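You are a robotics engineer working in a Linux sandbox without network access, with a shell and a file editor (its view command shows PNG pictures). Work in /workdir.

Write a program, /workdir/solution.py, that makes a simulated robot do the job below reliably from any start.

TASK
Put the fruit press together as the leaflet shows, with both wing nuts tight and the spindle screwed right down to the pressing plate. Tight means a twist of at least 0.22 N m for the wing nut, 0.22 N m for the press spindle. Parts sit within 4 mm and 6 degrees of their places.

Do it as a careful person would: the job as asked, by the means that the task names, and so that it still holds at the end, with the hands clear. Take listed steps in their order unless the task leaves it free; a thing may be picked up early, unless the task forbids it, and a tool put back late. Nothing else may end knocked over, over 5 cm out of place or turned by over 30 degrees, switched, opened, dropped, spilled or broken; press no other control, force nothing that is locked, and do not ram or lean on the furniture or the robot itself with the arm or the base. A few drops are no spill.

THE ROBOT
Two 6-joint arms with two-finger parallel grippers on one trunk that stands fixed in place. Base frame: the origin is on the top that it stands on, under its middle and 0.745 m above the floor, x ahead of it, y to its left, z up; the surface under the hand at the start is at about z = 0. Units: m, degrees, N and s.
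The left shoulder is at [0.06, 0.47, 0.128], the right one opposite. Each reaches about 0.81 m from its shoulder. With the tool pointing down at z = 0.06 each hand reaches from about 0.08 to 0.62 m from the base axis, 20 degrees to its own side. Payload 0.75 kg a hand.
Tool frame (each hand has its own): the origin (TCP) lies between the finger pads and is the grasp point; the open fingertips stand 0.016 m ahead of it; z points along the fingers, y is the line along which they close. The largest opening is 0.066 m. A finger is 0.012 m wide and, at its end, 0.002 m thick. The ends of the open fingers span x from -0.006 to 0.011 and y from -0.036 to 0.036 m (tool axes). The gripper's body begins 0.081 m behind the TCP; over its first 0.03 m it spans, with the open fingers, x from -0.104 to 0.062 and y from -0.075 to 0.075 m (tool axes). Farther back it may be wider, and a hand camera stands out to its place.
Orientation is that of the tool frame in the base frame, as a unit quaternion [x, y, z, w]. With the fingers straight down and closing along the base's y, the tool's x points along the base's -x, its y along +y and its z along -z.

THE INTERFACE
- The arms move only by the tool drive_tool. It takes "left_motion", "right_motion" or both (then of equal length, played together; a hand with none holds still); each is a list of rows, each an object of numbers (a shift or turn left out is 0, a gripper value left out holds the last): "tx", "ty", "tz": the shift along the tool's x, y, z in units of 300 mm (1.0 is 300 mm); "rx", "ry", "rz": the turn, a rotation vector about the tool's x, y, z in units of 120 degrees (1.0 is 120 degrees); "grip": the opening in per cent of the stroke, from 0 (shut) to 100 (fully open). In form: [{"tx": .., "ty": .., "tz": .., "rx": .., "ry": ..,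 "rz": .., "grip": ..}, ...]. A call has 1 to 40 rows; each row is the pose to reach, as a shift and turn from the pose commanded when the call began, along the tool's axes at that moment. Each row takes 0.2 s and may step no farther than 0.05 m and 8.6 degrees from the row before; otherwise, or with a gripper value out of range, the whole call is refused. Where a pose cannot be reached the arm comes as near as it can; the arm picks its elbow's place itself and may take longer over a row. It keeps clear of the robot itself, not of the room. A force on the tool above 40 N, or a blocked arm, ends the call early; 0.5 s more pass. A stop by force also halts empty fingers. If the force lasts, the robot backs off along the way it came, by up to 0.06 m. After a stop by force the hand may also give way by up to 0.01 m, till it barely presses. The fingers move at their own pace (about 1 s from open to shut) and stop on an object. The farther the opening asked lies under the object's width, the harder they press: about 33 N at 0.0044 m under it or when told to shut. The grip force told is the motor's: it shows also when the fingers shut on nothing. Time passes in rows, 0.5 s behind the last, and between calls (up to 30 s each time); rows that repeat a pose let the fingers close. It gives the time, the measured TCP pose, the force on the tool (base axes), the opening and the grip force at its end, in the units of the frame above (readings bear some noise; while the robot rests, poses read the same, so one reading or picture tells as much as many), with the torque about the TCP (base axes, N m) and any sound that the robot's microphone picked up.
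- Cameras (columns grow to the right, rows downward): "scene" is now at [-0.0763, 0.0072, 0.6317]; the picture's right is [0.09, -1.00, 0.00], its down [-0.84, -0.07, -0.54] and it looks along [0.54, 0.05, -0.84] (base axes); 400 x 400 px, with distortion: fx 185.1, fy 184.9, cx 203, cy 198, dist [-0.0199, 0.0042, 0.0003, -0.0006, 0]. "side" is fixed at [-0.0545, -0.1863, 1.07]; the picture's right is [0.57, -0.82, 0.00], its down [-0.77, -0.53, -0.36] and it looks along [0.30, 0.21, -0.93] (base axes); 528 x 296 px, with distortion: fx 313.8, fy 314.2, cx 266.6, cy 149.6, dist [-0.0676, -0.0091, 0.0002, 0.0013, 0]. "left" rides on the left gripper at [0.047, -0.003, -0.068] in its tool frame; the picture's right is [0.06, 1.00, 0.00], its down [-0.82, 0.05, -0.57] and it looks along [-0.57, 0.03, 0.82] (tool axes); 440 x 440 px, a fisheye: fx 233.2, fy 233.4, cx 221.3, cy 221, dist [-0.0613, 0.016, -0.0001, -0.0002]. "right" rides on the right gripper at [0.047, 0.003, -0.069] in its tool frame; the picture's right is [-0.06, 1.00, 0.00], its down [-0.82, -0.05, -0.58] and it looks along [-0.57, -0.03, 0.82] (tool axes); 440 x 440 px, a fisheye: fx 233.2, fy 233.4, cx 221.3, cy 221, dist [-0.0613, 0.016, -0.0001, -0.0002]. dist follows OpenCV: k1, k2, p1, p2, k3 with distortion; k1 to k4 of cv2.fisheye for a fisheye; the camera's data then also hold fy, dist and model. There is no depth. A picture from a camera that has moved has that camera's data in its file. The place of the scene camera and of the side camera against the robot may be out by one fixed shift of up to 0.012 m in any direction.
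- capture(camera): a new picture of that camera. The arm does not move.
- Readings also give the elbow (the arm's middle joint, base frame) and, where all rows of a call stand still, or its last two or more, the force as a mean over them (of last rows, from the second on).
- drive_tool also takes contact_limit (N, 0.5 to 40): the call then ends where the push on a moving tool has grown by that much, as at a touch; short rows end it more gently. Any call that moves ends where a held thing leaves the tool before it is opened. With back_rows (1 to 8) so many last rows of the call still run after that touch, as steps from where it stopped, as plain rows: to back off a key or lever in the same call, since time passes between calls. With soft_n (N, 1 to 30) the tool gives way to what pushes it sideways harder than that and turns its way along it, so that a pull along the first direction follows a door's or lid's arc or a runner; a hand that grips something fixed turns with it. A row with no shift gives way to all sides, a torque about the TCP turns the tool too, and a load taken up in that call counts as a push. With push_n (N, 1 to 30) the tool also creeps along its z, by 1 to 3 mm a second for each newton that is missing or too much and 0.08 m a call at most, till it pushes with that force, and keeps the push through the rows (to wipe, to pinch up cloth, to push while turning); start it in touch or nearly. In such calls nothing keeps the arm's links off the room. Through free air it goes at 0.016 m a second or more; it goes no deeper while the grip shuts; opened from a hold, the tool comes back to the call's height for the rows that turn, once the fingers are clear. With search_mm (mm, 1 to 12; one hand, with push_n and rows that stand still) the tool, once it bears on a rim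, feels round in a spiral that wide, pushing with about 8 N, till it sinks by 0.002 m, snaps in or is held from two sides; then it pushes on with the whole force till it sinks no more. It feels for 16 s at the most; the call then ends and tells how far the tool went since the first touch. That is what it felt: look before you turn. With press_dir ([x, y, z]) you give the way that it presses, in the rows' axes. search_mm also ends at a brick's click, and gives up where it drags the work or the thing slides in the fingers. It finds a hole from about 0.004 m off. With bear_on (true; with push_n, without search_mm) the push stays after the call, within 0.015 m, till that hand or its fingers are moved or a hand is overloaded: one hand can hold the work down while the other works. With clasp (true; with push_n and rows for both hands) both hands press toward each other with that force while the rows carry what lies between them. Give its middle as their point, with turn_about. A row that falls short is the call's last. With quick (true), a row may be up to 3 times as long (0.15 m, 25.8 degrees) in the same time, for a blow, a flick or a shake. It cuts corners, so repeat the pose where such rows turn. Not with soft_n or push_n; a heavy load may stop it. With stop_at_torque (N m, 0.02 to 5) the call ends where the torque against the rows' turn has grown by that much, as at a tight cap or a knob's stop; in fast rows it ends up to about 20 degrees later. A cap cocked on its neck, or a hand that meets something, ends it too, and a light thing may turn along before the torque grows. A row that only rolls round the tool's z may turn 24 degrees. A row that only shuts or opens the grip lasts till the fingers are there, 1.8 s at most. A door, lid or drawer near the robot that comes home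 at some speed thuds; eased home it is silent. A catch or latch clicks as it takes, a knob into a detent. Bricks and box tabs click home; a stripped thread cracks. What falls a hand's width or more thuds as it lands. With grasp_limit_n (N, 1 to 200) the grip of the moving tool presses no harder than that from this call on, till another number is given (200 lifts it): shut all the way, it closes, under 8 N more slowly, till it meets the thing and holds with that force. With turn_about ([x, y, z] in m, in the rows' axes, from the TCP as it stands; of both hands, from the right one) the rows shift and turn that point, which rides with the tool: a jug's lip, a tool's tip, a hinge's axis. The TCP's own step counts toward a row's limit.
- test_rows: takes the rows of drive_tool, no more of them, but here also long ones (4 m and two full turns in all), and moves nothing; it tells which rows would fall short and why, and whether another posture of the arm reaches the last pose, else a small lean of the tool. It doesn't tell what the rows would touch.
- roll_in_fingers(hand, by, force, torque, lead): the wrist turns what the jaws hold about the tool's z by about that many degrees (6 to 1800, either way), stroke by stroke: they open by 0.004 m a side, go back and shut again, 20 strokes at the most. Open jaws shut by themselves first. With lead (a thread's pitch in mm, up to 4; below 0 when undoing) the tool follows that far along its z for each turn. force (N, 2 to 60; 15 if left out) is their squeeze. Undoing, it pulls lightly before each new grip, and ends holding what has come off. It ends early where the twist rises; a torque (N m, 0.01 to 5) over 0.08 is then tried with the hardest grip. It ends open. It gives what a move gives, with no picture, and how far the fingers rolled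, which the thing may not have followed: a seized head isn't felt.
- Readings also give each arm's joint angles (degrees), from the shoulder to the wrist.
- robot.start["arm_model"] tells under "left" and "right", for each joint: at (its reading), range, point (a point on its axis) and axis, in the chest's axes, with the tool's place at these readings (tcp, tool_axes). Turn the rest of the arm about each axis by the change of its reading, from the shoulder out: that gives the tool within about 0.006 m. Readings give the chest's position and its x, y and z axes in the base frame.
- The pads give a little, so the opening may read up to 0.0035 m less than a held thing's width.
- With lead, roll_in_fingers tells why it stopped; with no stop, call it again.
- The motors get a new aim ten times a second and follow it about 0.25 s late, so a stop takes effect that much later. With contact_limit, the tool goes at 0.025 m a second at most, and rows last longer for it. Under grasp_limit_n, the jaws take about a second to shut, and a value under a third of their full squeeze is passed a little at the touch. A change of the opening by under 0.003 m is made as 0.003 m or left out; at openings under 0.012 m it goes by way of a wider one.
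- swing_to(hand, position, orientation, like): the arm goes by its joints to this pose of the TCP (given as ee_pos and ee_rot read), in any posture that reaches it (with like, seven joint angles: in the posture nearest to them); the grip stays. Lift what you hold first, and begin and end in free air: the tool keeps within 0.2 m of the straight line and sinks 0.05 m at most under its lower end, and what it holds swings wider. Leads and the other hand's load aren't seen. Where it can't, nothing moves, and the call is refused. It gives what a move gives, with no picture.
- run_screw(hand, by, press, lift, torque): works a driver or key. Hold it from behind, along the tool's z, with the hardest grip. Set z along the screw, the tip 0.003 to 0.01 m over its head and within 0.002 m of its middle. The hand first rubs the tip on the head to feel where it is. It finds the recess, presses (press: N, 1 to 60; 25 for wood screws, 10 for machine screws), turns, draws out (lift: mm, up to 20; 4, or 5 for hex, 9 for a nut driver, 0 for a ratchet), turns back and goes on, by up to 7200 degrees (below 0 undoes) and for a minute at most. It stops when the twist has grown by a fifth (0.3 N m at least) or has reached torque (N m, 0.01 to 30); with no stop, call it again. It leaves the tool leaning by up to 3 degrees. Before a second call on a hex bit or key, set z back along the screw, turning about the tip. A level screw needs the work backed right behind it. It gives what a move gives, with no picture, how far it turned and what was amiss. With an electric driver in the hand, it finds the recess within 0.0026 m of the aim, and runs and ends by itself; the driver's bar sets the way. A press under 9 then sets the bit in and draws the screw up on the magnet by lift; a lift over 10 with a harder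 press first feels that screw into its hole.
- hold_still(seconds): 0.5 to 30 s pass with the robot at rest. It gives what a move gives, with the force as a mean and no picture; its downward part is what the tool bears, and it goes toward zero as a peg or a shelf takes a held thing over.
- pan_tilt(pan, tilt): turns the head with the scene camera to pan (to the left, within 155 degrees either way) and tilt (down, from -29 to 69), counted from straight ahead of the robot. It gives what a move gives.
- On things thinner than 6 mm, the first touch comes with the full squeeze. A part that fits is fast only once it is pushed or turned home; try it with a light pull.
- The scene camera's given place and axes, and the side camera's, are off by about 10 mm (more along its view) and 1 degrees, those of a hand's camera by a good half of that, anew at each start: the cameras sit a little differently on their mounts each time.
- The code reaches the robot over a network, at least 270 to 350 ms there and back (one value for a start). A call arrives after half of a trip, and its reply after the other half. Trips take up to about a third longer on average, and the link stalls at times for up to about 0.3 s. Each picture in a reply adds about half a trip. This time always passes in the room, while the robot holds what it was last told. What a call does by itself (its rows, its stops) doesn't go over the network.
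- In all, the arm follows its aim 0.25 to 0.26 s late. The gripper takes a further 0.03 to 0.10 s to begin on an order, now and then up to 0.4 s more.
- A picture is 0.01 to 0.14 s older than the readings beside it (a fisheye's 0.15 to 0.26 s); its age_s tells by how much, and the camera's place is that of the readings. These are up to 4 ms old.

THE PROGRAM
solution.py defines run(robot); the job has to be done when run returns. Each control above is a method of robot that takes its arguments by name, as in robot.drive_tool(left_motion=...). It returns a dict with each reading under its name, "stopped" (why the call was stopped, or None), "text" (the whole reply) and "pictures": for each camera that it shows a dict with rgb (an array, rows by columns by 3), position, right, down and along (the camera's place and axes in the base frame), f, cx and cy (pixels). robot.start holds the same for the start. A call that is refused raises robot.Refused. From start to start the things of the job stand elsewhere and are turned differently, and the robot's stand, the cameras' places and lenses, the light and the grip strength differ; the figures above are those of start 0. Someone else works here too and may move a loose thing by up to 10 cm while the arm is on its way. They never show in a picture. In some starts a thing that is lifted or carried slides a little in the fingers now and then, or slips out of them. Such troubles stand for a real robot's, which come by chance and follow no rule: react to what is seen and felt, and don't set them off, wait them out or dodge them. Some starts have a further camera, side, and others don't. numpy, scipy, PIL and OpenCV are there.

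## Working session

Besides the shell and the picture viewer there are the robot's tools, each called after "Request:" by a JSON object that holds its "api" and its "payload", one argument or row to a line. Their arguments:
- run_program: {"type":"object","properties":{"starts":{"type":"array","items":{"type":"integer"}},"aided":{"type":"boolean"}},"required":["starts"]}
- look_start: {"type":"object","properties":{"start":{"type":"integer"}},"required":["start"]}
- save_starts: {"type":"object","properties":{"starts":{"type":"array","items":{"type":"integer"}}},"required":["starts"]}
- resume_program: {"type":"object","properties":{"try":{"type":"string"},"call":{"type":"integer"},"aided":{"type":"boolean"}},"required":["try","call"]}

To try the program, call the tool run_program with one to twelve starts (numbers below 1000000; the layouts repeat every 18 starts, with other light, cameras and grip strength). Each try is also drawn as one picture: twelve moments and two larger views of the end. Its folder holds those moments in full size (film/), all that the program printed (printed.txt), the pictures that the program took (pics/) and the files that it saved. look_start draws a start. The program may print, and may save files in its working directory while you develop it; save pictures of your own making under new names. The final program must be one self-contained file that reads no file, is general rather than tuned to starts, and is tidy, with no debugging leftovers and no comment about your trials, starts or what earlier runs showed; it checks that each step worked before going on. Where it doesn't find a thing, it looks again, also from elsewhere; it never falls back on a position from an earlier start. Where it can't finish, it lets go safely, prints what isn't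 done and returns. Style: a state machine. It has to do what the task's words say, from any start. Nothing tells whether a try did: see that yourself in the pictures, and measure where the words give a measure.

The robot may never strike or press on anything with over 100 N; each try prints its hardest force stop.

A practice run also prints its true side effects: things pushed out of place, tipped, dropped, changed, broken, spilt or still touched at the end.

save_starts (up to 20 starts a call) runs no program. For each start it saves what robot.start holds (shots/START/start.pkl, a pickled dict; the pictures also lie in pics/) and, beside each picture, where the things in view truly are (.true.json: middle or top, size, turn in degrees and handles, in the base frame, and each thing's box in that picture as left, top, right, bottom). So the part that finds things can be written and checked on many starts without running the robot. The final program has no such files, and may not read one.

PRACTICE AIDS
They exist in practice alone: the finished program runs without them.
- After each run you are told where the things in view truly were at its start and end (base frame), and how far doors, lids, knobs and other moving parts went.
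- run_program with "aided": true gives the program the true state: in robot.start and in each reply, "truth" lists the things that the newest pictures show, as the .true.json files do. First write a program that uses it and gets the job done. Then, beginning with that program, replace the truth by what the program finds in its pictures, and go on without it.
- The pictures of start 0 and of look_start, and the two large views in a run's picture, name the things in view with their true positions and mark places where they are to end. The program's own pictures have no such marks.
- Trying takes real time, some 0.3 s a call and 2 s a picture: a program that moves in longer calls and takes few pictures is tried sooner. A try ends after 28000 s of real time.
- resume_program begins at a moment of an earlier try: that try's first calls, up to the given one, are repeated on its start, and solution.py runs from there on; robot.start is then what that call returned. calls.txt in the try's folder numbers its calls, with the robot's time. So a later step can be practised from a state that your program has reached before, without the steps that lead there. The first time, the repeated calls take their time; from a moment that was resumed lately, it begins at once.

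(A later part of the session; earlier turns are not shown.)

View /workdir/v/a.png

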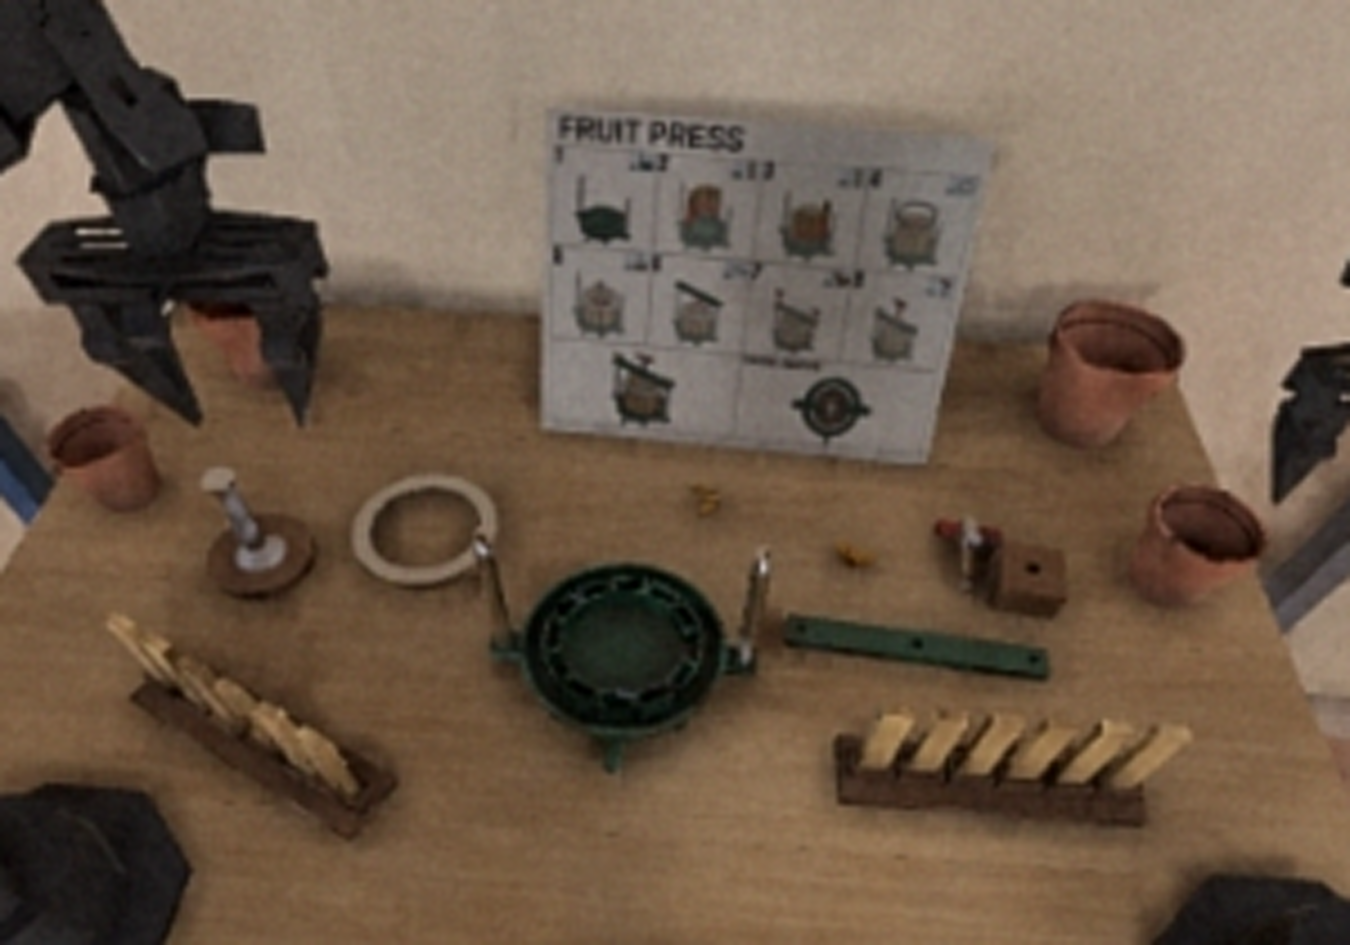

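View /workdir/v/b.png

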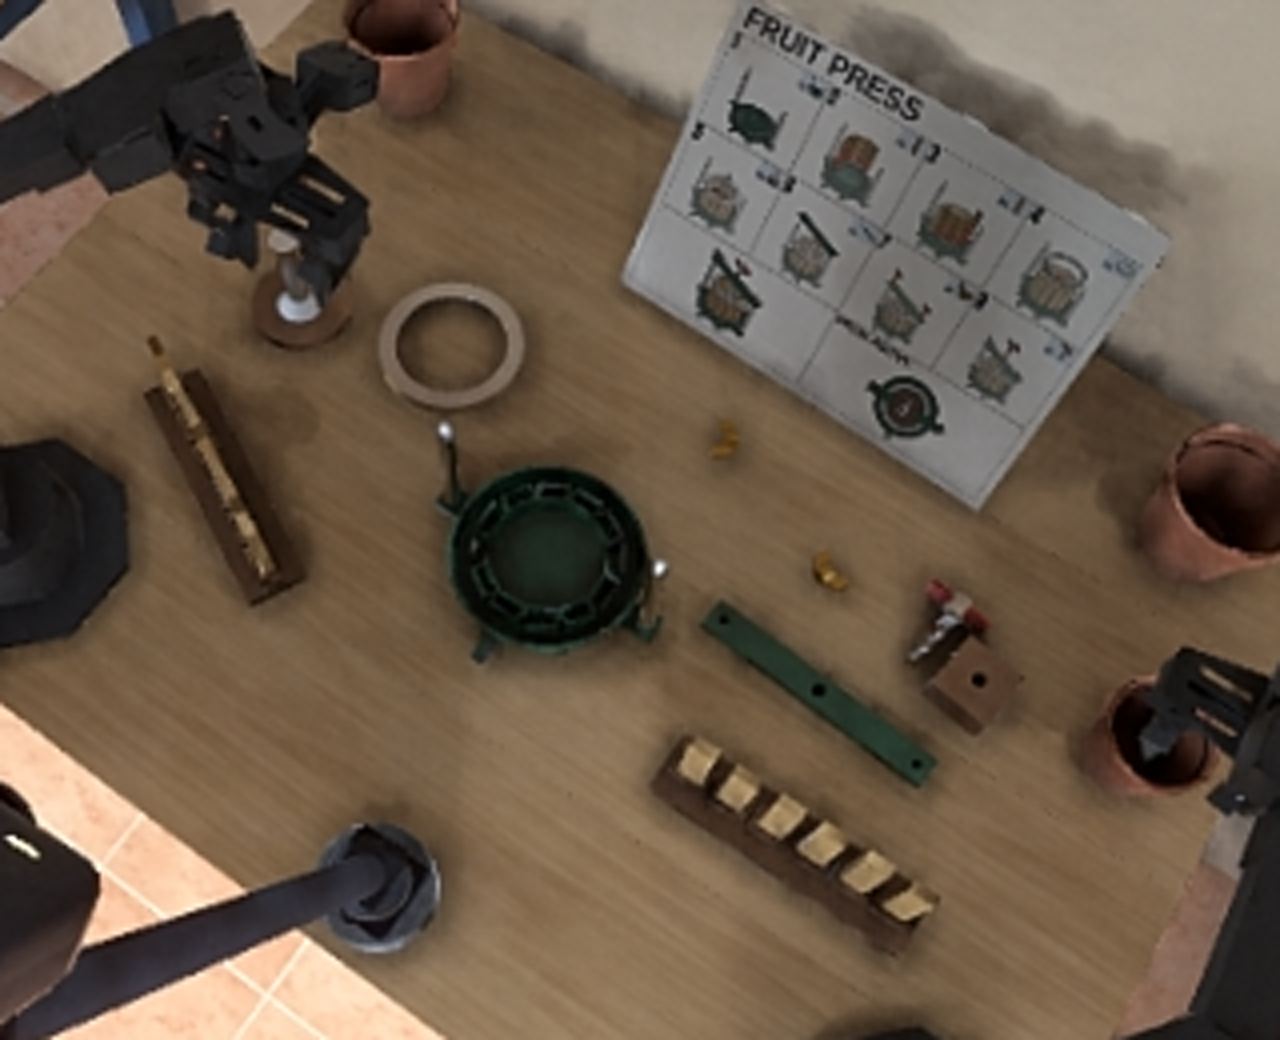

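View /workdir/v/c.png

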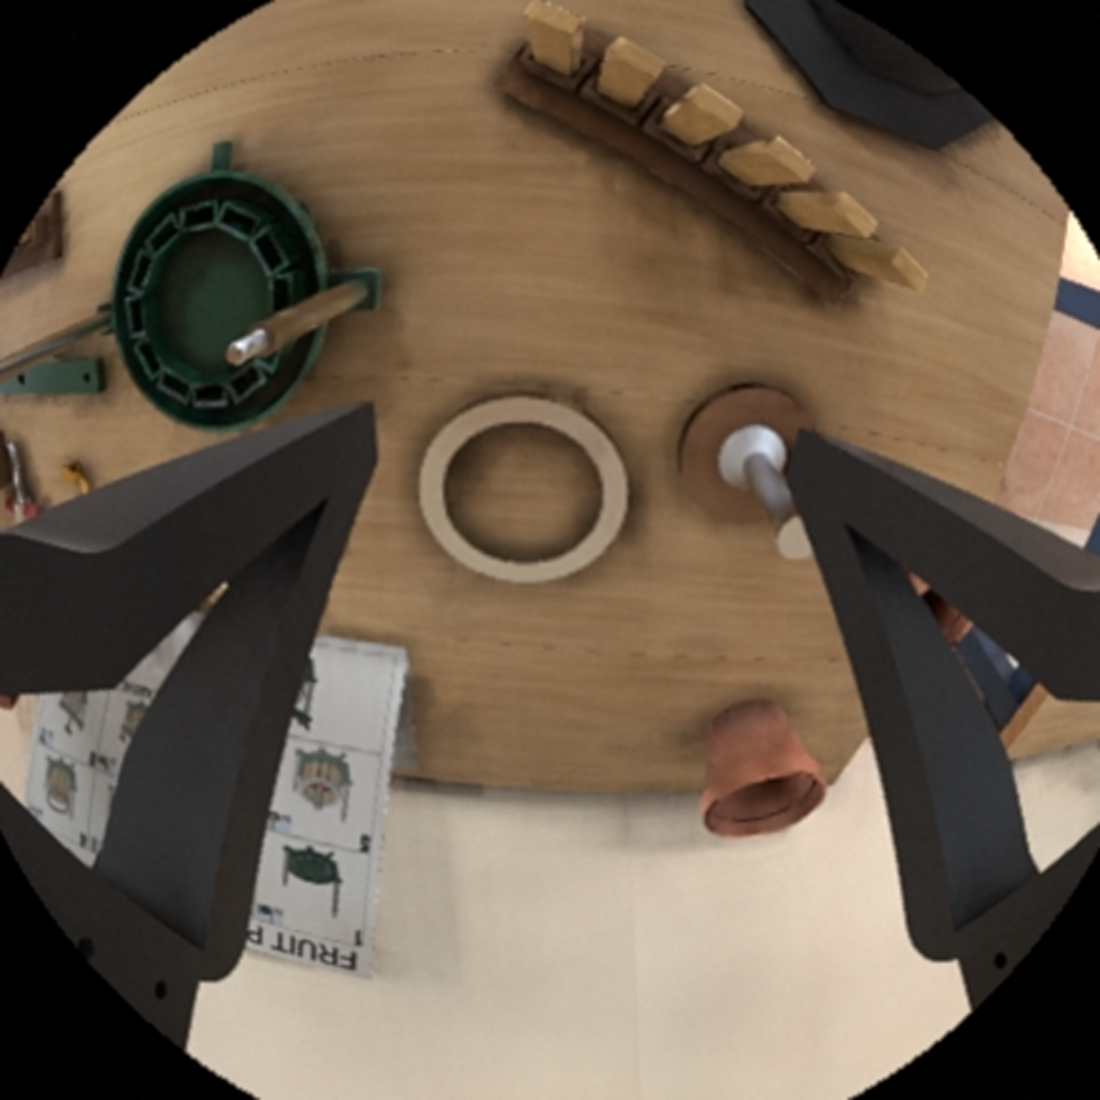

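```bash
cd /workdir; cat > tools/mont.py <<'E'
import sys, cv2, numpy as np
def mont(files, dst, cols, k=1.0, crop=None, labels=None):
    ims=[]
    for i,f in enumerate(files):
        im = cv2.imread(f) if isinstance(f,str) else f
        if im is None: continue
        if crop: l,t,r,b=crop; im=im[t:b,l:r]
        im=cv2.resize(im,None,fx=k,fy=k,interpolation=cv2.INTER_CUBIC)
        lab = labels[i] if labels else (f[-28:] if isinstance(f,str) else str(i))
        cv2.putText(im,lab,(3,14),cv2.FONT_HERSHEY_SIMPLEX,0.45,(0,255,255),1)
        ims.append(im)
    h=max(i.shape[0] for i in ims); w=max(i.shape[1] for i in ims)
    rows=(len(ims)+cols-1)//cols
    out=np.zeros((rows*h,cols*w,3),np.uint8)
    for i,im in enumerate(ims):
        out[(i//cols)*h:(i//cols)*h+im.shape[0],(i%cols)*w:(i%cols)*w+im.shape[1]]=im
    cv2.imwrite(dst,out)
if __name__=='__main__':
    a=sys.argv
    crop=None if a[4]=='-' else tuple(map(int,a[4].split(',')))
    mont(a[5:],a[1],int(a[2]),float(a[3]),crop)
E
python3 tools/mont.py v/a.png 3 2 50,60,370,260 $(for i in 0 1 2 3 4 5 6 7 8; do echo shots/$i/pics/000_scene.png; done)
python3 tools/mont.py v/b.png 3 2 50,60,370,260 $(for i in 9 10 11 12 13 14 15 16 17; do echo shots/$i/pics/000_scene.png; done)
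python3 - <<'E'
import json,glob,pickle
for i in range(18):
    seen={}
    for f in glob.glob(f'shots/{i}/pics/*.true.json'):
        for t in json.load(open(f))['things']:
            seen[(t['name'],tuple(t['centre']))]=t
    d=pickle.load(open(f'shots/{i}/start.pkl','rb'))
    print('==',i,d['left_ee_pos'],d['right_ee_pos'],d['head pan, tilt'],d['chest position'],d['pictures']['scene']['position'],list(d['pictures']))
    st=[t for t in seen.values() if t['name']=='press stave']
    print('  staves',len(st),[ (t['centre'],t['yaw']) for t in st[::5]+st[6:7]+st[-1:]], st[0]['size'])
    for t in seen.values():
        if t['name']!='press stave': print('  ',t['name'],t['centre'],t['size'],t['yaw'],t['tilt'],t['foot_top_z'],{k:v for k,v in t.items() if k not in('name','centre','size','yaw','tilt','foot_top_z','box')})
E
```

```text
== 0 [0.3095, 0.2829, 0.2941] [0.3945, -0.4701, 0.2018] [5.0, 57.5] [0.0, 0.0, 0.1279] [-0.0763  0.0072  0.6317] ['scene', 'right', 'left', 'side']
  staves 12 [([0.261, 0.44, 0.06], -116.0), ([0.173, 0.26, 0.06], -116.0), ([0.23, -0.322, 0.06], -90.0), ([0.23, -0.162, 0.06], -90.0), ([0.23, -0.362, 0.06], -90.0)] [0.024, 0.011, 0.095]
   press hoop [0.461, 0.261, 0.007] [0.144, 0.144, 0.014] -92.0 0 [0.0, 0.014] {}
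   pressing plate [0.414, 0.414, 0.056] [0.102, 0.102, 0.112] -102.0 0 [0.0, 0.113] {}
   press beam [0.36, -0.215, 0.006] [0.238, 0.03, 0.012] -95.0 0 [0.0, 0.012] {}
   wing nut [0.528, -0.016, 0.009] [0.042, 0.018, 0.023] -164.0 90 [0.0, 0.018] {}
== 1 [0.4014, 0.3923, 0.2381] [0.2866, -0.0212, 0.2352] [5.7, 57.0] [0.0001, -0.0, 0.128] [-0.0758  0.0084  0.6324] ['scene', 'right', 'left', 'side']
  staves 12 [([0.298, 0.454, 0.06], -97.0), ([0.272, 0.256, 0.06], -97.0), ([0.202, -0.298, 0.06], -68.0), ([0.142, -0.15, 0.06], -68.0), ([0.217, -0.335, 0.06], -68.0)] [0.024, 0.011, 0.095]
   press hoop [0.438, 0.276, 0.007] [0.144, 0.144, 0.014] -101.0 0 [0.0, 0.014] {}
   pressing plate [0.482, 0.441, 0.056] [0.102, 0.102, 0.112] -12.0 0 [0.0, 0.113] {}
   press beam [0.3, -0.256, 0.006] [0.238, 0.03, 0.012] -82.0 0 [0.0, 0.012] {}
   wing nut [0.411, -0.155, 0.009] [0.042, 0.018, 0.023] 154.0 90 [0.0, 0.018] {}
== 2 [0.3442, 0.0763, 0.2353] [0.3541, -0.2206, 0.2375] [-7.1, 66.4] [-0.0, 0.0001, 0.1282] [-0.0907 -0.0086  0.6198] ['scene', 'right', 'left', 'side']
  staves 12 [([0.09, 0.277, 0.06], -82.0), ([0.119, 0.079, 0.06], -82.0), ([0.208, -0.437, 0.06], -97.0), ([0.228, -0.278, 0.06], -97.0), ([0.202, -0.477, 0.06], -97.0)] [0.024, 0.011, 0.095]
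   press hoop [0.304, 0.112, 0.007] [0.144, 0.144, 0.014] -90.0 0 [0.0, 0.014] {}
   pressing plate [0.316, 0.301, 0.056] [0.102, 0.102, 0.112] -94.0 0 [0.0, 0.113] {}
   press beam [0.294, -0.379, 0.006] [0.238, 0.03, 0.012] -91.0 0 [0.0, 0.012] {}
   wing nut [0.437, -0.222, 0.009] [0.042, 0.018, 0.023] 27.0 90 [0.0, 0.018] {}
== 3 [0.2799, 0.2177, 0.298] [0.3473, -0.0558, 0.2352] [0.1, 46.7] [-0.0, 0.0, 0.1279] [-6.150e-02  2.000e-04  6.489e-01] ['scene', 'right', 'left', 'side']
  staves 12 [([0.283, 0.412, 0.06], -111.0), ([0.21, 0.225, 0.06], -111.0), ([0.168, -0.297, 0.06], -106.0), ([0.212, -0.143, 0.06], -106.0), ([0.157, -0.335, 0.06], -106.0)] [0.024, 0.011, 0.095]
   press hoop [0.437, 0.285, 0.007] [0.144, 0.144, 0.014] -82.0 0 [0.0, 0.014] {}
   pressing plate [0.51, 0.445, 0.056] [0.102, 0.102, 0.112] 104.0 0 [0.0, 0.113] {}
   press beam [0.325, -0.351, 0.006] [0.238, 0.03, 0.012] 89.0 0 [0.0, 0.012] {}
   wing nut [0.547, 0.045, 0.009] [0.042, 0.018, 0.023] 54.0 90 [0.0, 0.018] {}
== 4 [0.3038, 0.1808, 0.2377] [0.3353, -0.1053, 0.2362] [-5.2, 55.7] [0.0, -0.0002, 0.128] [-0.0737 -0.0078  0.6343] ['scene', 'right', 'left', 'side']
  staves 12 [([0.233, 0.352, 0.06], -88.0), ([0.241, 0.152, 0.06], -88.0), ([0.27, -0.412, 0.06], -66.0), ([0.204, -0.267, 0.06], -66.0), ([0.287, -0.449, 0.06], -66.0)] [0.024, 0.011, 0.095]
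   press hoop [0.462, 0.18, 0.007] [0.144, 0.144, 0.014] 99.0 0 [0.0, 0.014] {}
   pressing plate [0.506, 0.358, 0.056] [0.102, 0.102, 0.112] -14.0 0 [0.0, 0.113] {}
   press beam [0.367, -0.43, 0.006] [0.238, 0.03, 0.012] -86.0 0 [0.0, 0.012] {}
   wing nut [0.466, -0.161, 0.009] [0.042, 0.018, 0.023] 107.0 90 [0.0, 0.018] {}
== 5 [0.329, 0.1277, 0.2365] [0.3103, -0.1679, 0.2373] [-3.9, 48.6] [0.0001, -0.0, 0.1281] [-0.064  -0.0065  0.6458] ['scene', 'right', 'left', 'side']
  staves 12 [([0.152, 0.296, 0.06], -59.0), ([0.255, 0.124, 0.06], -59.0), ([0.271, -0.419, 0.06], -59.0), ([0.189, -0.282, 0.06], -59.0), ([0.291, -0.453, 0.06], -59.0)] [0.024, 0.011, 0.095]
   press hoop [0.467, 0.178, 0.007] [0.144, 0.144, 0.014] -96.0 0 [0.0, 0.014] {}
   pressing plate [0.44, 0.345, 0.056] [0.102, 0.102, 0.112] -72.0 0 [0.0, 0.113] {}
   press beam [0.374, -0.333, 0.006] [0.238, 0.03, 0.012] -93.0 0 [0.0, 0.012] {}
   wing nut [0.441, -0.228, 0.009] [0.042, 0.018, 0.023] 47.0 90 [0.0, 0.018] {}
== 6 [0.3177, 0.1562, 0.2714] [0.3398, -0.0912, 0.2574] [-0.7, 64.2] [0.0001, 0.0, 0.1278] [-0.0866 -0.0009  0.6224] ['scene', 'right', 'left', 'side']
  staves 12 [([0.175, 0.335, 0.06], -63.0), ([0.266, 0.156, 0.06], -63.0), ([0.281, -0.389, 0.06], -80.0), ([0.253, -0.231, 0.06], -80.0), ([0.288, -0.428, 0.06], -80.0)] [0.024, 0.011, 0.095]
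   press hoop [0.474, 0.175, 0.007] [0.144, 0.144, 0.014] -93.0 0 [0.0, 0.014] {}
   pressing plate [0.398, 0.353, 0.056] [0.102, 0.102, 0.112] -119.0 0 [0.0, 0.113] {}
   press beam [0.368, -0.32, 0.006] [0.238, 0.03, 0.012] -93.0 0 [0.0, 0.012] {}
   wing nut [0.487, -0.096, 0.009] [0.042, 0.018, 0.023] 6.0 90 [0.0, 0.018] {}
== 7 [0.3104, 0.2811, 0.3145] [0.346, -0.0595, 0.2354] [2.1, 45.3] [-0.0001, -0.0001, 0.128] [-0.06    0.0036  0.6513] ['scene', 'right', 'left', 'side']
  staves 12 [([0.317, 0.421, 0.06], -89.0), ([0.32, 0.221, 0.06], -89.0), ([0.209, -0.294, 0.06], -85.0), ([0.195, -0.135, 0.06], -85.0), ([0.212, -0.334, 0.06], -85.0)] [0.024, 0.011, 0.095]
   press hoop [0.469, 0.265, 0.007] [0.144, 0.144, 0.014] 93.0 0 [0.0, 0.014] {}
   pressing plate [0.5, 0.442, 0.056] [0.102, 0.102, 0.112] -139.0 0 [0.0, 0.113] {}
   press beam [0.334, -0.212, 0.006] [0.238, 0.03, 0.012] -90.0 0 [0.0, 0.012] {}
   wing nut [0.427, -0.107, 0.009] [0.042, 0.018, 0.023] 32.0 90 [0.0, 0.018] {}
== 8 [0.3071, 0.1756, 0.2371] [0.3306, -0.1205, 0.2636] [-13.4, 50.9] [0.0002, -0.0002, 0.128] [-0.0693 -0.0215  0.6418] ['scene', 'right', 'left', 'side']
  staves 12 [([0.265, 0.337, 0.06], -99.0), ([0.233, 0.14, 0.06], -99.0), ([0.248, -0.369, 0.06], -89.0), ([0.245, -0.209, 0.06], -89.0), ([0.249, -0.409, 0.06], -89.0)] [0.024, 0.011, 0.095]
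   press hoop [0.402, 0.195, 0.007] [0.144, 0.144, 0.014] -93.0 0 [0.0, 0.014] {}
   pressing plate [0.577, 0.247, 0.056] [0.102, 0.102, 0.112] 162.0 0 [0.0, 0.113] {}
   press beam [0.256, -0.544, 0.006] [0.238, 0.03, 0.012] -159.0 0 [0.0, 0.012] {}
   wing nut [0.428, -0.215, 0.009] [0.042, 0.018, 0.023] -56.0 90 [0.0, 0.018] {}
== 9 [0.3244, 0.1409, 0.2763] [0.3228, -0.1408, 0.259] [-1.5, 56.8] [-0.0002, 0.0001, 0.128] [-0.075  -0.0021  0.6327] ['scene', 'right', 'left', 'side']
  staves 12 [([0.135, 0.328, 0.06], -88.0), ([0.141, 0.129, 0.06], -88.0), ([0.265, -0.428, 0.06], -86.0), ([0.253, -0.269, 0.06], -86.0), ([0.268, -0.468, 0.06], -86.0)] [0.024, 0.011, 0.095]
   press hoop [0.395, 0.182, 0.007] [0.144, 0.144, 0.014] -73.0 0 [0.0, 0.014] {}
   pressing plate [0.311, 0.357, 0.056] [0.102, 0.102, 0.112] -28.0 0 [0.0, 0.113] {}
   press beam [0.346, -0.441, 0.006] [0.238, 0.03, 0.012] -86.0 0 [0.0, 0.012] {}
   wing nut [0.507, -0.041, 0.009] [0.042, 0.018, 0.023] 82.0 90 [0.0, 0.018] {}
== 10 [0.3308, 0.1247, 0.2672] [0.3208, -0.1453, 0.2366] [-2.6, 56.7] [-0.0001, 0.0001, 0.1281] [-0.0749 -0.0039  0.6329] ['scene', 'right', 'left', 'side']
  staves 12 [([0.205, 0.334, 0.06], -73.0), ([0.262, 0.142, 0.06], -73.0), ([0.239, -0.386, 0.06], -109.0), ([0.29, -0.234, 0.06], -109.0), ([0.226, -0.424, 0.06], -109.0)] [0.024, 0.011, 0.095]
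   press hoop [0.414, 0.195, 0.007] [0.144, 0.144, 0.014] -88.0 0 [0.0, 0.014] {}
   pressing plate [0.491, -0.09, 0.056] [0.102, 0.102, 0.112] -77.0 0 [0.0, 0.113] {}
   press beam [0.373, -0.311, 0.006] [0.238, 0.03, 0.012] -86.0 0 [0.0, 0.012] {}
   wing nut [0.52, -0.208, 0.009] [0.042, 0.018, 0.023] 3.0 90 [0.0, 0.018] {}
== 11 [0.3074, 0.1746, 0.2607] [0.3297, -0.1236, 0.2361] [-3.1, 53.0] [-0.0, -0.0002, 0.128] [-0.0698 -0.0049  0.6385] ['scene', 'right', 'left', 'side']
  staves 12 [([0.198, 0.32, 0.06], -100.0), ([0.162, 0.123, 0.06], -100.0), ([0.264, -0.363, 0.06], -63.0), ([0.191, -0.22, 0.06], -63.0), ([0.282, -0.399, 0.06], -63.0)] [0.024, 0.011, 0.095]
   press hoop [0.437, 0.202, 0.007] [0.144, 0.144, 0.014] 146.0 0 [0.0, 0.014] {}
   pressing plate [0.486, 0.371, 0.056] [0.102, 0.102, 0.112] 177.0 0 [0.0, 0.113] {}
   press beam [0.36, -0.325, 0.006] [0.238, 0.03, 0.012] -90.0 0 [0.0, 0.012] {}
   wing nut [0.458, -0.225, 0.009] [0.042, 0.018, 0.023] -105.0 90 [0.0, 0.018] {}
== 12 [0.3207, 0.1495, 0.2815] [0.3397, -0.091, 0.236] [-6.2, 48.1] [-0.0001, 0.0, 0.1281] [-0.0638 -0.0104  0.6465] ['scene', 'right', 'left', 'side']
  staves 12 [([0.215, 0.354, 0.06], -76.0), ([0.265, 0.16, 0.06], -76.0), ([0.214, -0.413, 0.06], -94.0), ([0.224, -0.254, 0.06], -94.0), ([0.211, -0.453, 0.06], -94.0)] [0.024, 0.011, 0.095]
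   press hoop [0.425, 0.168, 0.007] [0.144, 0.144, 0.014] -100.0 0 [0.0, 0.014] {}
   pressing plate [0.536, 0.336, 0.056] [0.102, 0.102, 0.112] -111.0 0 [0.0, 0.113] {}
   press beam [0.308, -0.356, 0.006] [0.238, 0.03, 0.012] -98.0 0 [0.0, 0.012] {}
   wing nut [0.49, -0.21, 0.009] [0.042, 0.018, 0.023] 15.0 90 [0.0, 0.018] {}
== 13 [0.3347, 0.2506, 0.2375] [0.3949, -0.4714, 0.2303] [3.7, 57.3] [0.0001, -0.0001, 0.128] [-0.0759  0.0054  0.632 ] ['scene', 'right', 'left', 'side']
  staves 12 [([0.247, 0.436, 0.06], -98.0), ([0.221, 0.238, 0.06], -98.0), ([0.166, -0.304, 0.06], -109.0), ([0.218, -0.153, 0.06], -109.0), ([0.153, -0.342, 0.06], -109.0)] [0.024, 0.011, 0.095]
   press hoop [0.4, 0.269, 0.007] [0.144, 0.144, 0.014] 175.0 0 [0.0, 0.014] {}
   pressing plate [0.427, 0.448, 0.056] [0.102, 0.102, 0.112] -95.0 0 [0.0, 0.113] {}
   press beam [0.514, 0.007, 0.006] [0.238, 0.03, 0.012] 79.0 0 [0.0, 0.012] {}
   wing nut [0.375, -0.163, 0.009] [0.042, 0.018, 0.023] -161.0 90 [0.0, 0.018] {}
== 14 [0.3671, 0.3638, 0.2609] [0.287, -0.0146, 0.2353] [5.4, 52.3] [0.0, -0.0, 0.1279] [-0.069   0.0086  0.6396] ['scene', 'right', 'left', 'side']
  staves 12 [([0.268, 0.432, 0.06], -113.0), ([0.191, 0.248, 0.06], -113.0), ([0.216, -0.282, 0.06], -96.0), ([0.233, -0.123, 0.06], -96.0), ([0.212, -0.322, 0.06], -96.0)] [0.024, 0.011, 0.095]
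   press hoop [0.428, 0.279, 0.007] [0.144, 0.144, 0.014] -92.0 0 [0.0, 0.014] {}
   pressing plate [0.515, 0.441, 0.056] [0.102, 0.102, 0.112] 17.0 0 [0.0, 0.113] {}
   press beam [0.32, -0.241, 0.006] [0.238, 0.03, 0.012] -95.0 0 [0.0, 0.012] {}
   wing nut [0.45, -0.05, 0.009] [0.042, 0.018, 0.023] 138.0 90 [0.0, 0.018] {}
== 15 [0.4148, 0.3131, 0.2371] [0.345, -0.0657, 0.2351] [1.4, 45.5] [0.0002, -0.0001, 0.128] [-0.0601  0.0024  0.651 ] ['scene', 'right', 'left', 'side']
  staves 12 [([0.281, 0.401, 0.06], -86.0), ([0.296, 0.202, 0.06], -86.0), ([0.254, -0.328, 0.06], -86.0), ([0.244, -0.169, 0.06], -86.0), ([0.257, -0.368, 0.06], -86.0)] [0.024, 0.011, 0.095]
   press hoop [0.422, 0.231, 0.007] [0.144, 0.144, 0.014] -96.0 0 [0.0, 0.014] {}
   pressing plate [0.518, 0.399, 0.056] [0.102, 0.102, 0.112] 89.0 0 [0.0, 0.113] {}
   press beam [0.333, -0.313, 0.006] [0.238, 0.03, 0.012] 90.0 0 [0.0, 0.012] {}
   wing nut [0.506, -0.113, 0.012] [0.042, 0.018, 0.023] -99.0 0 [0.0, 0.023] {}
== 16 [0.3049, 0.2875, 0.296] [0.3947, -0.4698, 0.2019] [2.6, 59.8] [0.0, -0.0001, 0.128] [-0.0796  0.0037  0.6284] ['scene', 'right', 'left', 'side']
  staves 12 [([0.227, 0.419, 0.06], -85.0), ([0.243, 0.22, 0.06], -85.0), ([0.13, -0.279, 0.06], -74.0), ([0.086, -0.125, 0.06], -74.0), ([0.14, -0.317, 0.06], -74.0)] [0.024, 0.011, 0.095]
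   press hoop [0.378, 0.287, 0.007] [0.144, 0.144, 0.014] -90.0 0 [0.0, 0.014] {}
   pressing plate [0.038, 0.115, 0.056] [0.102, 0.102, 0.112] -3.0 0 [0.0, 0.113] {}
   press beam [0.437, 0.041, 0.006] [0.238, 0.03, 0.012] -103.0 0 [0.0, 0.012] {}
   wing nut [0.321, -0.141, 0.009] [0.042, 0.018, 0.023] -70.0 90 [0.0, 0.018] {}
== 17 [0.3277, 0.1327, 0.2667] [0.3262, -0.1327, 0.2728] [-3.0, 49.2] [0.0, 0.0, 0.1281] [-0.0647 -0.0049  0.6446] ['scene', 'right', 'left', 'side']
  staves 12 [([0.169, 0.349, 0.06], -83.0), ([0.195, 0.15, 0.06], -83.0), ([0.241, -0.418, 0.06], -68.0), ([0.18, -0.27, 0.06], -68.0), ([0.256, -0.455, 0.06], -68.0)] [0.024, 0.011, 0.095]
   press hoop [0.39, 0.179, 0.007] [0.144, 0.144, 0.014] -20.0 0 [0.0, 0.014] {}
   pressing plate [0.342, 0.359, 0.056] [0.102, 0.102, 0.112] 54.0 0 [0.0, 0.113] {}
   press beam [0.356, -0.376, 0.006] [0.238, 0.03, 0.012] -98.0 0 [0.0, 0.012] {}
   wing nut [0.538, -0.172, 0.009] [0.042, 0.018, 0.023] 14.0 90 [0.0, 0.018] {}
```

View /workdir/v/a.png

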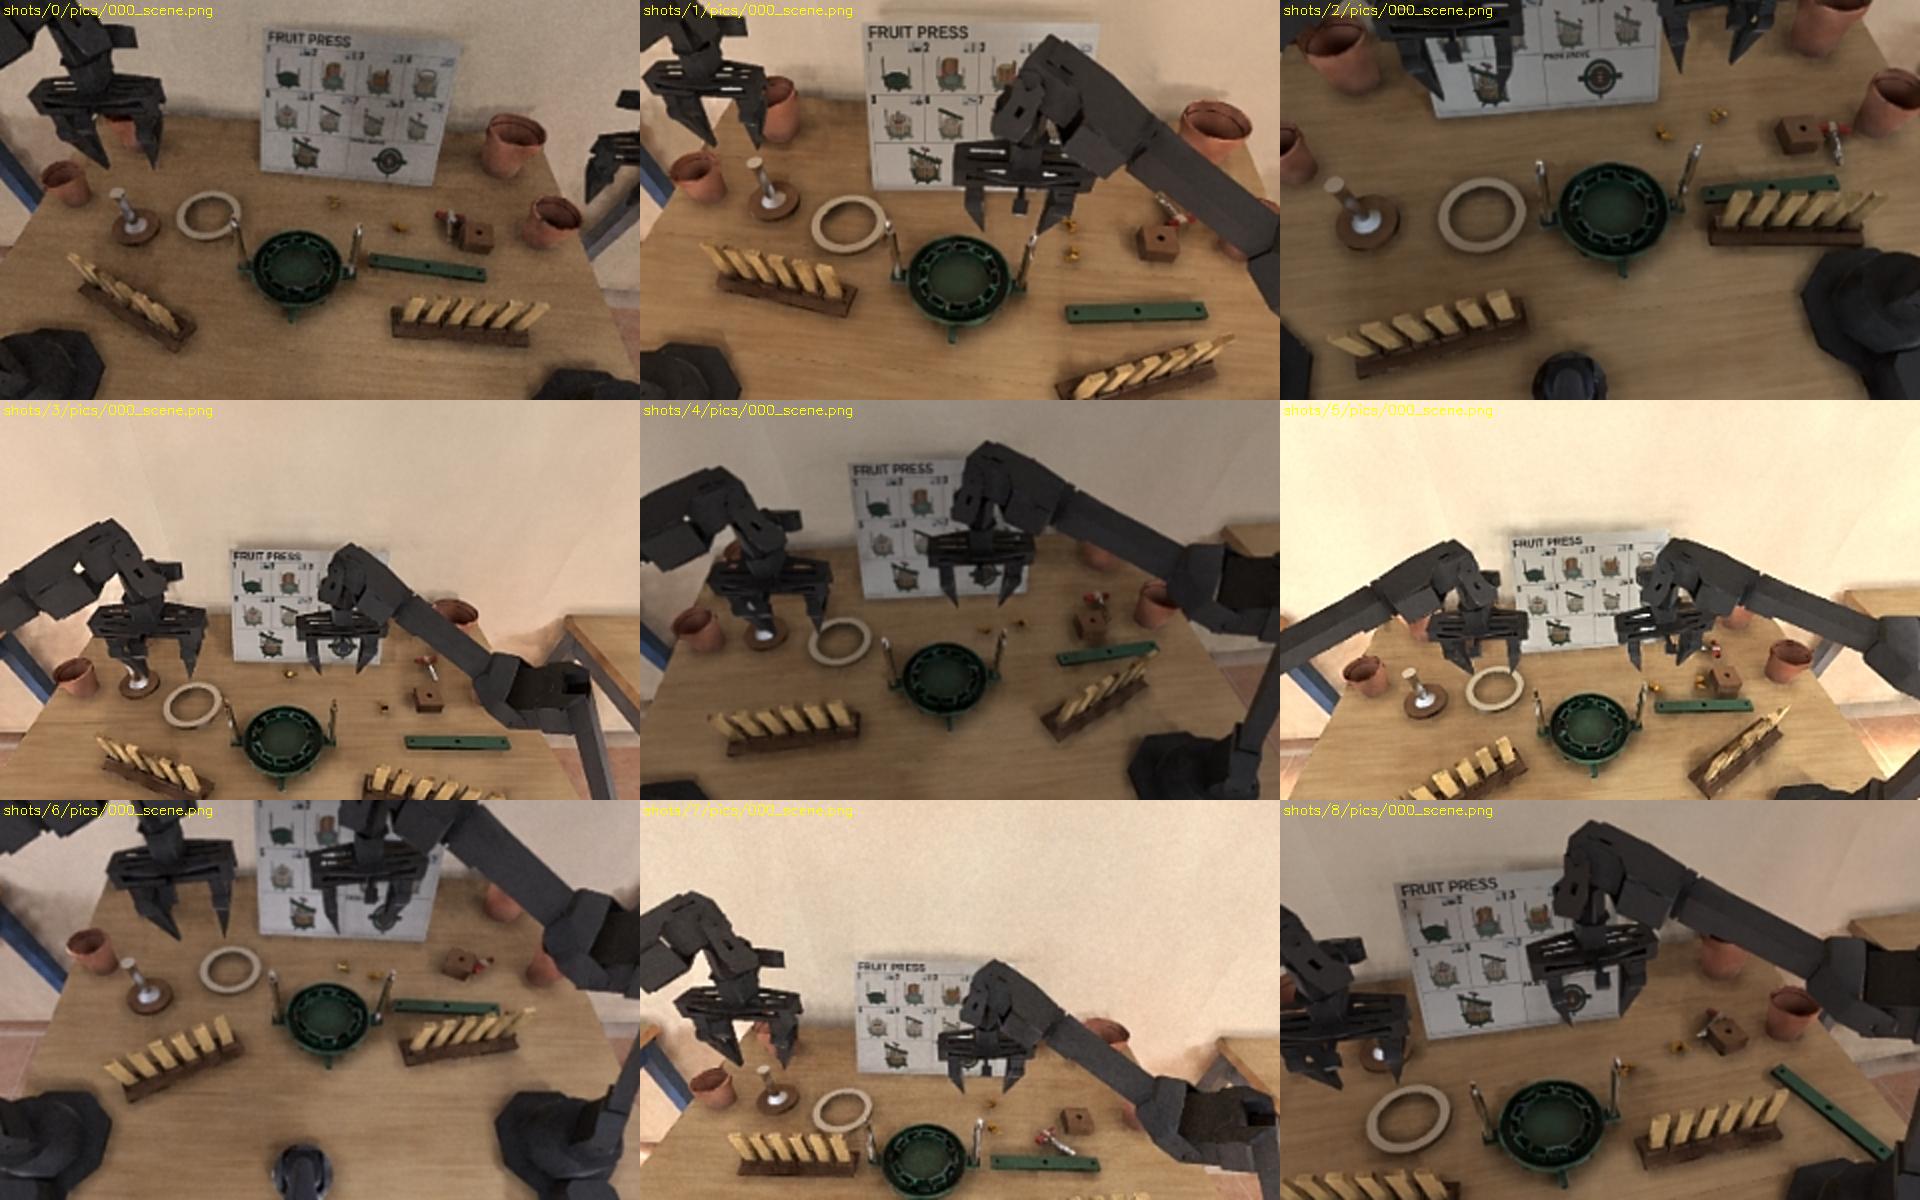

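View /workdir/v/b.png

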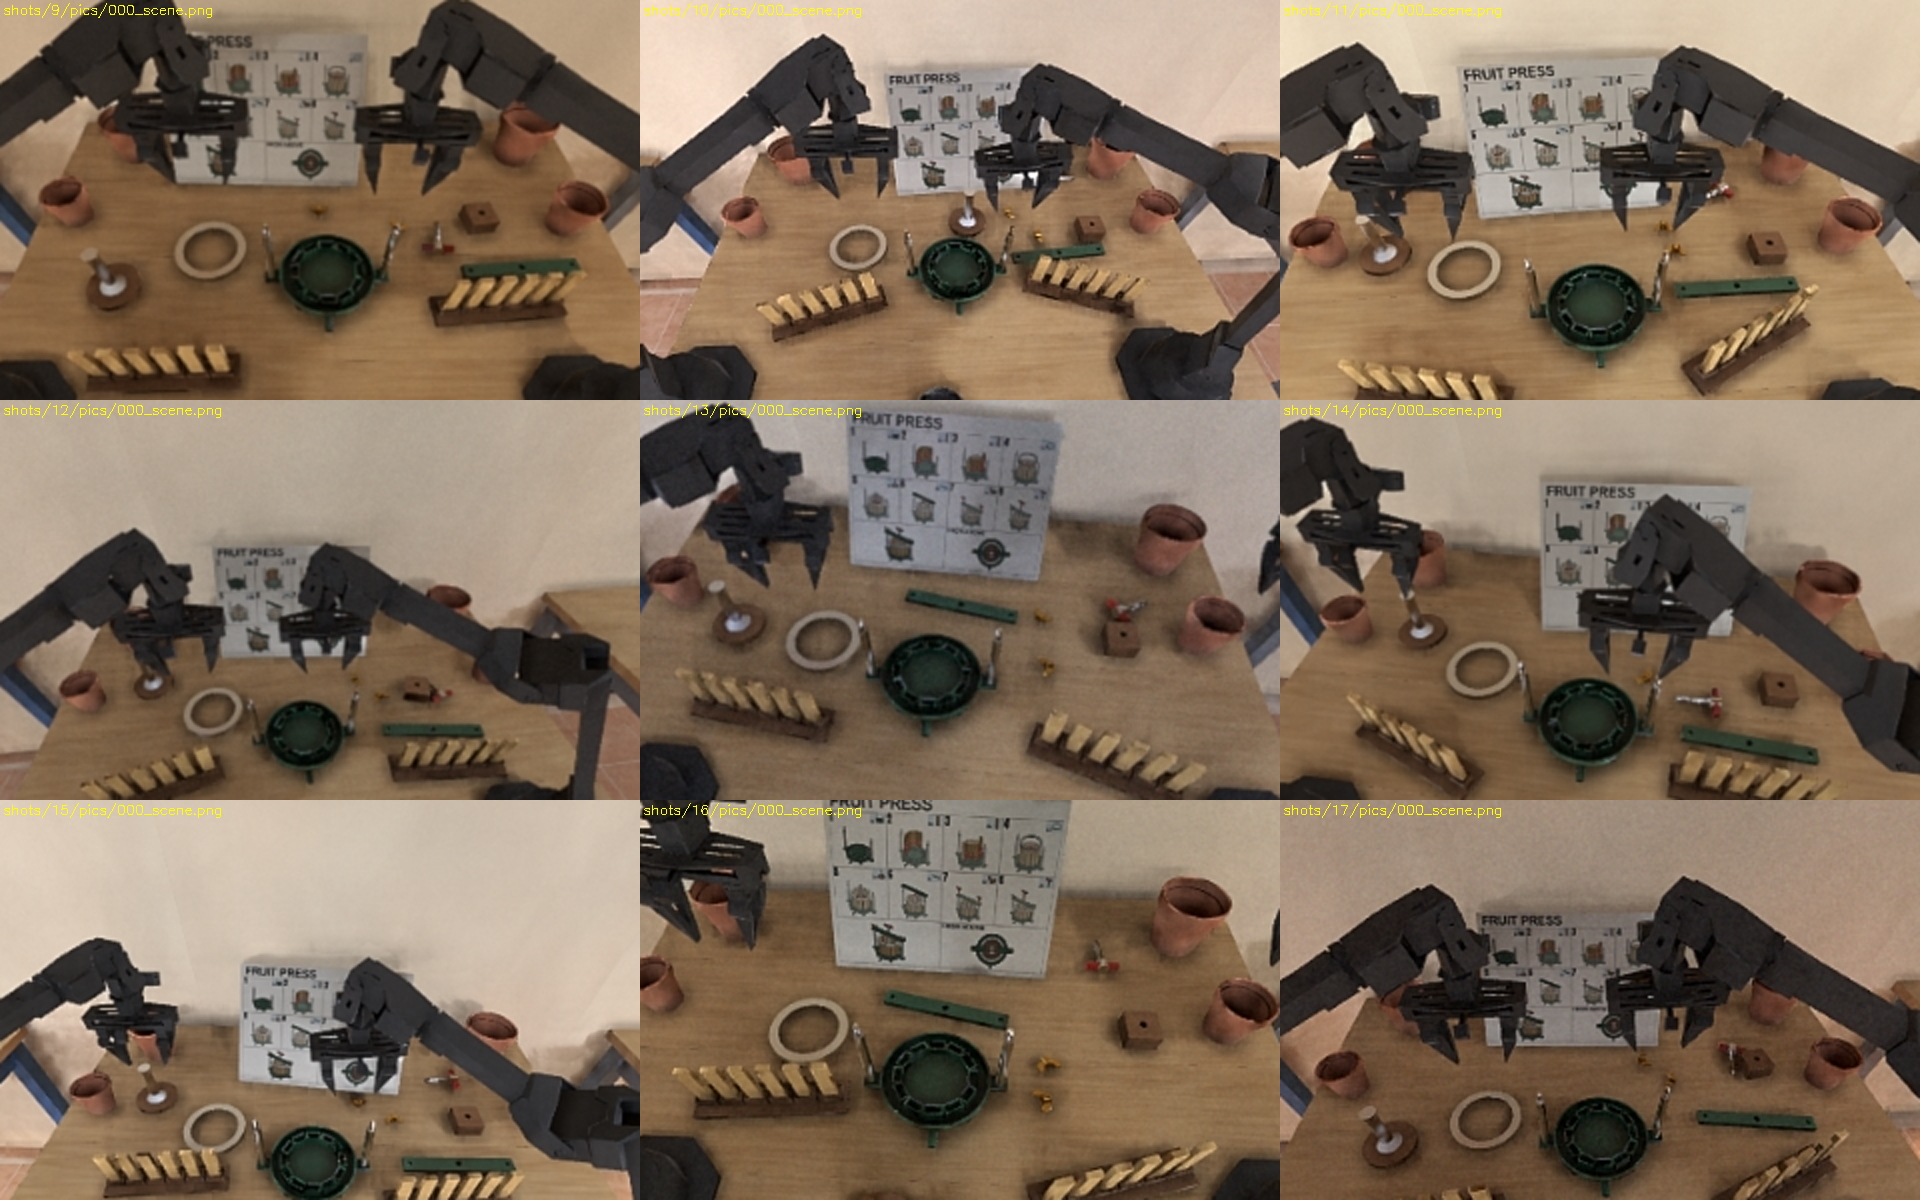

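```bash
cd /workdir; cat > solution.py <<'E'
import time, os, sys
import numpy as np
from scipy.spatial.transform import Rotation as Rot

def run(robot):
    print(os.getcwd(), sys.path, os.listdir('.'))
    print([a for a in dir(robot) if not a.startswith('_')])
    t=time.time()
    r = robot.drive_tool(left_motion=[{'tz': -0.05}])
    print(time.time()-t, r['text'], list(r), list(r['pictures']))
    t=time.time()
    r = robot.capture(camera='left')
    print(time.time()-t, r['text'], list(r), list(r['pictures']))
    t=time.time()
    r = robot.hold_still(seconds=0.5)
    print(time.time()-t, r['text'], list(r), list(r['pictures']))
    t=time.time()
    r = robot.test_rows(left_motion=[{'tx': -3}])
    print(time.time()-t, r['text'], list(r), list(r['pictures']))
    t=time.time()
    r = robot.pan_tilt(pan=0, tilt=50)
    print(time.time()-t, r['text'], list(r), list(r['pictures']))
    # leaflet
    R = Rot.from_quat([0,1,0,0])
    for (p, pitch, roll) in [([0.50,0.0,0.25], -20, 0), ([0.58,0.06,0.2], -25, 0), ([0.58,-0.12,0.2], -25, 0)]:
        q = (Rot.from_euler('y', pitch, degrees=True)*R).as_quat()
        t=time.time()
        try:
            r = robot.swing_to(hand='right', position=p, orientation=[float(v) for v in q])
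            print(time.time()-t, r['text'], list(r), list(r['pictures']))
        except robot.Refused as e:
            print('refused', e)
        robot.capture(camera='right')
E
```

```text
(no output)
```

Request:
{"api": "run_program", "payload": {
  "starts": [0]
}}

```text
start 0: the program ran to its end; ended at 7 s after 11 calls; force stops 0; side effects: none; picture: runs/003_start0/film.png
truly, at the start (base frame, m): press stave middle [0.261, 0.44, 0.06], turned -116.0 degrees; press stave middle [0.244, 0.404, 0.06], turned -116.0 degrees; press stave middle [0.226, 0.368, 0.06], turned -116.0 degrees; press stave middle [0.208, 0.332, 0.06], turned -116.0 degrees; press stave middle [0.191, 0.296, 0.06], turned -116.0 degrees; press stave middle [0.173, 0.26, 0.06], turned -116.0 degrees; press stave middle [0.23, -0.162, 0.06], turned -90.0 degrees; press stave middle [0.23, -0.202, 0.06], turned -90.0 degrees; press stave middle [0.23, -0.242, 0.06], turned -90.0 degrees; press stave middle [0.23, -0.282, 0.06], turned -90.0 degrees; press stave middle [0.23, -0.322, 0.06], turned -90.0 degrees; press stave middle [0.23, -0.362, 0.06], turned -90.0 degrees; press hoop middle [0.461, 0.261, 0.007], turned -92.0 degrees; pressing plate middle [0.414, 0.414, 0.056], turned -102.0 degrees; press beam middle [0.36, -0.215, 0.006], turned -95.0 degrees; wing nut middle [0.528, -0.016, 0.009], turned -164.0 degrees
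truly, at the end (base frame, m): press stave middle [0.261, 0.44, 0.06], turned -116.0 degrees; press stave middle [0.244, 0.404, 0.06], turned -116.0 degrees; press stave middle [0.226, 0.368, 0.06], turned -116.0 degrees; press stave middle [0.208, 0.332, 0.06], turned -116.0 degrees; press stave middle [0.191, 0.296, 0.06], turned -116.0 degrees; press stave middle [0.173, 0.26, 0.06], turned -116.0 degrees; press stave middle [0.23, -0.162, 0.06], turned -90.0 degrees; press stave middle [0.23, -0.202, 0.06], turned -90.0 degrees; press stave middle [0.23, -0.242, 0.06], turned -90.0 degrees; press stave middle [0.23, -0.282, 0.06], turned -90.0 degrees; press stave middle [0.23, -0.322, 0.06], turned -90.0 degrees; press stave middle [0.23, -0.362, 0.06], turned -90.0 degrees; press hoop middle [0.461, 0.261, 0.007], turned -92.0 degrees; pressing plate middle [0.414, 0.414, 0.056], turned -102.0 degrees; press beam middle [0.36, -0.215, 0.006], turned -95.0 degrees; wing nut middle [0.528, -0.016, 0.009], turned -164.0 degrees
 0.0
left_joint angles: [36.9, -6.7, 0.0, 82.0, 0.0, 105.8, 36.8]
left_elbow: [0.0791, 0.4562, 0.433]
right_ee_pos: [0.3946, -0.4701, 0.2019]
right_ee_rot: [-0.003, 1.0, 0.0, -0.009]
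right_wrist_force: [-0.8, -0.4, -0.6]
right_mean force: [-1.17, 0.03, -0.68]
right_ft_torque: [-0.02, -0.06, -0.01]
right_opening: 0.0659
right_grip_force: 0.0
right_joint angles: [0.0, -3.7, 0.0, 99.3, 0.0, 85.5, -0.3]
right_elbow: [0.0999, -0.4698, 0.4311]
chest position: [0.0, 0.0, 0.1279]
chest axes: [[1.0, 0.0, 0.0], [0.0, 1.0, 0.0], [0.0, 0.0, 1.0]]
head pan, tilt: [5.0, 57.5] ['stopped', 'text', 'clock', 'left_ee_pos', 'left_ee_rot', 'left_wrist_force', 'left_mean force', 'left_ft_torque', 'left_opening', 'left_grip_force', 'left_joint angles', 'left_elbow', 'right_ee_pos', 'right_ee_rot', 'right_wrist_force', 'right_mean force', 'right_ft_torque', 'right_opening', 'right_grip_force', 'right_joint angles', 'right_elbow', 'chest position', 'chest axes', 'head pan, tilt', 'pictures'] []
0.22473478317260742 left hand would fall short: row 1 (row 1: joint 5 at its end (1 is at the shoulder); short by 0.721 m and 0.0 degrees; no clear posture reaches the last pose from here) ['stopped', 'text', 'left hand would fall short', 'pictures'] []
0.6059303283691406 clock: 4.5
left_ee_pos: [0.3081, 0.2836, 0.3094]
left_ee_rot: [0.001, 1.0, 0.006, -0.008]
left_wrist_force: [-3.0, 1.9, -4.0]
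left_ft_torque: [-0.03, -0.07, -0.02]
left_opening: 0.0659
left_grip_force: 0.1
left_joint angles: [36.9, -6.7, 0.0, 82.0, 0.0, 105.8, 36.8]
left_elbow: [0.079, 0.455, 0.4329]
right_ee_pos: [0.3947, -0.4701, 0.202]
right_ee_rot: [-0.003, 1.0, 0.0, -0.009]
right_wrist_force: [-0.7, -0.2, -1.0]
right_ft_torque: [-0.05, -0.07, 0.01]
right_opening: 0.0659
right_grip_force: 0.1
right_joint angles: [0.0, -3.7, 0.0, 99.3, 0.0, 85.5, -0.3]
right_elbow: [0.0999, -0.4698, 0.4311]
chest position: [0.0, 0.0, 0.1279]
chest axes: [[1.0, 0.0, 0.0], [0.0, 1.0, 0.0], [0.0, 0.0, 1.0]]
head pan, tilt: [0.0, 50.1] ['stopped', 'text', 'clock', 'left_ee_pos', 'left_ee_rot', 'left_wrist_force', 'left_ft_torque', 'left_opening', 'left_grip_force', 'left_joint angles', 'left_elbow', 'right_ee_pos', 'right_ee_rot', 'right_wrist_force', 'right_ft_torque', 'right_opening', 'right_grip_force', 'right_joint angles', 'right_elbow', 'chest position', 'chest axes', 'head pan, tilt', 'pictures'] []
refused it found no way there; nothing moved
refused it found no way there; nothing moved
refused it found no way there; nothing moved
```

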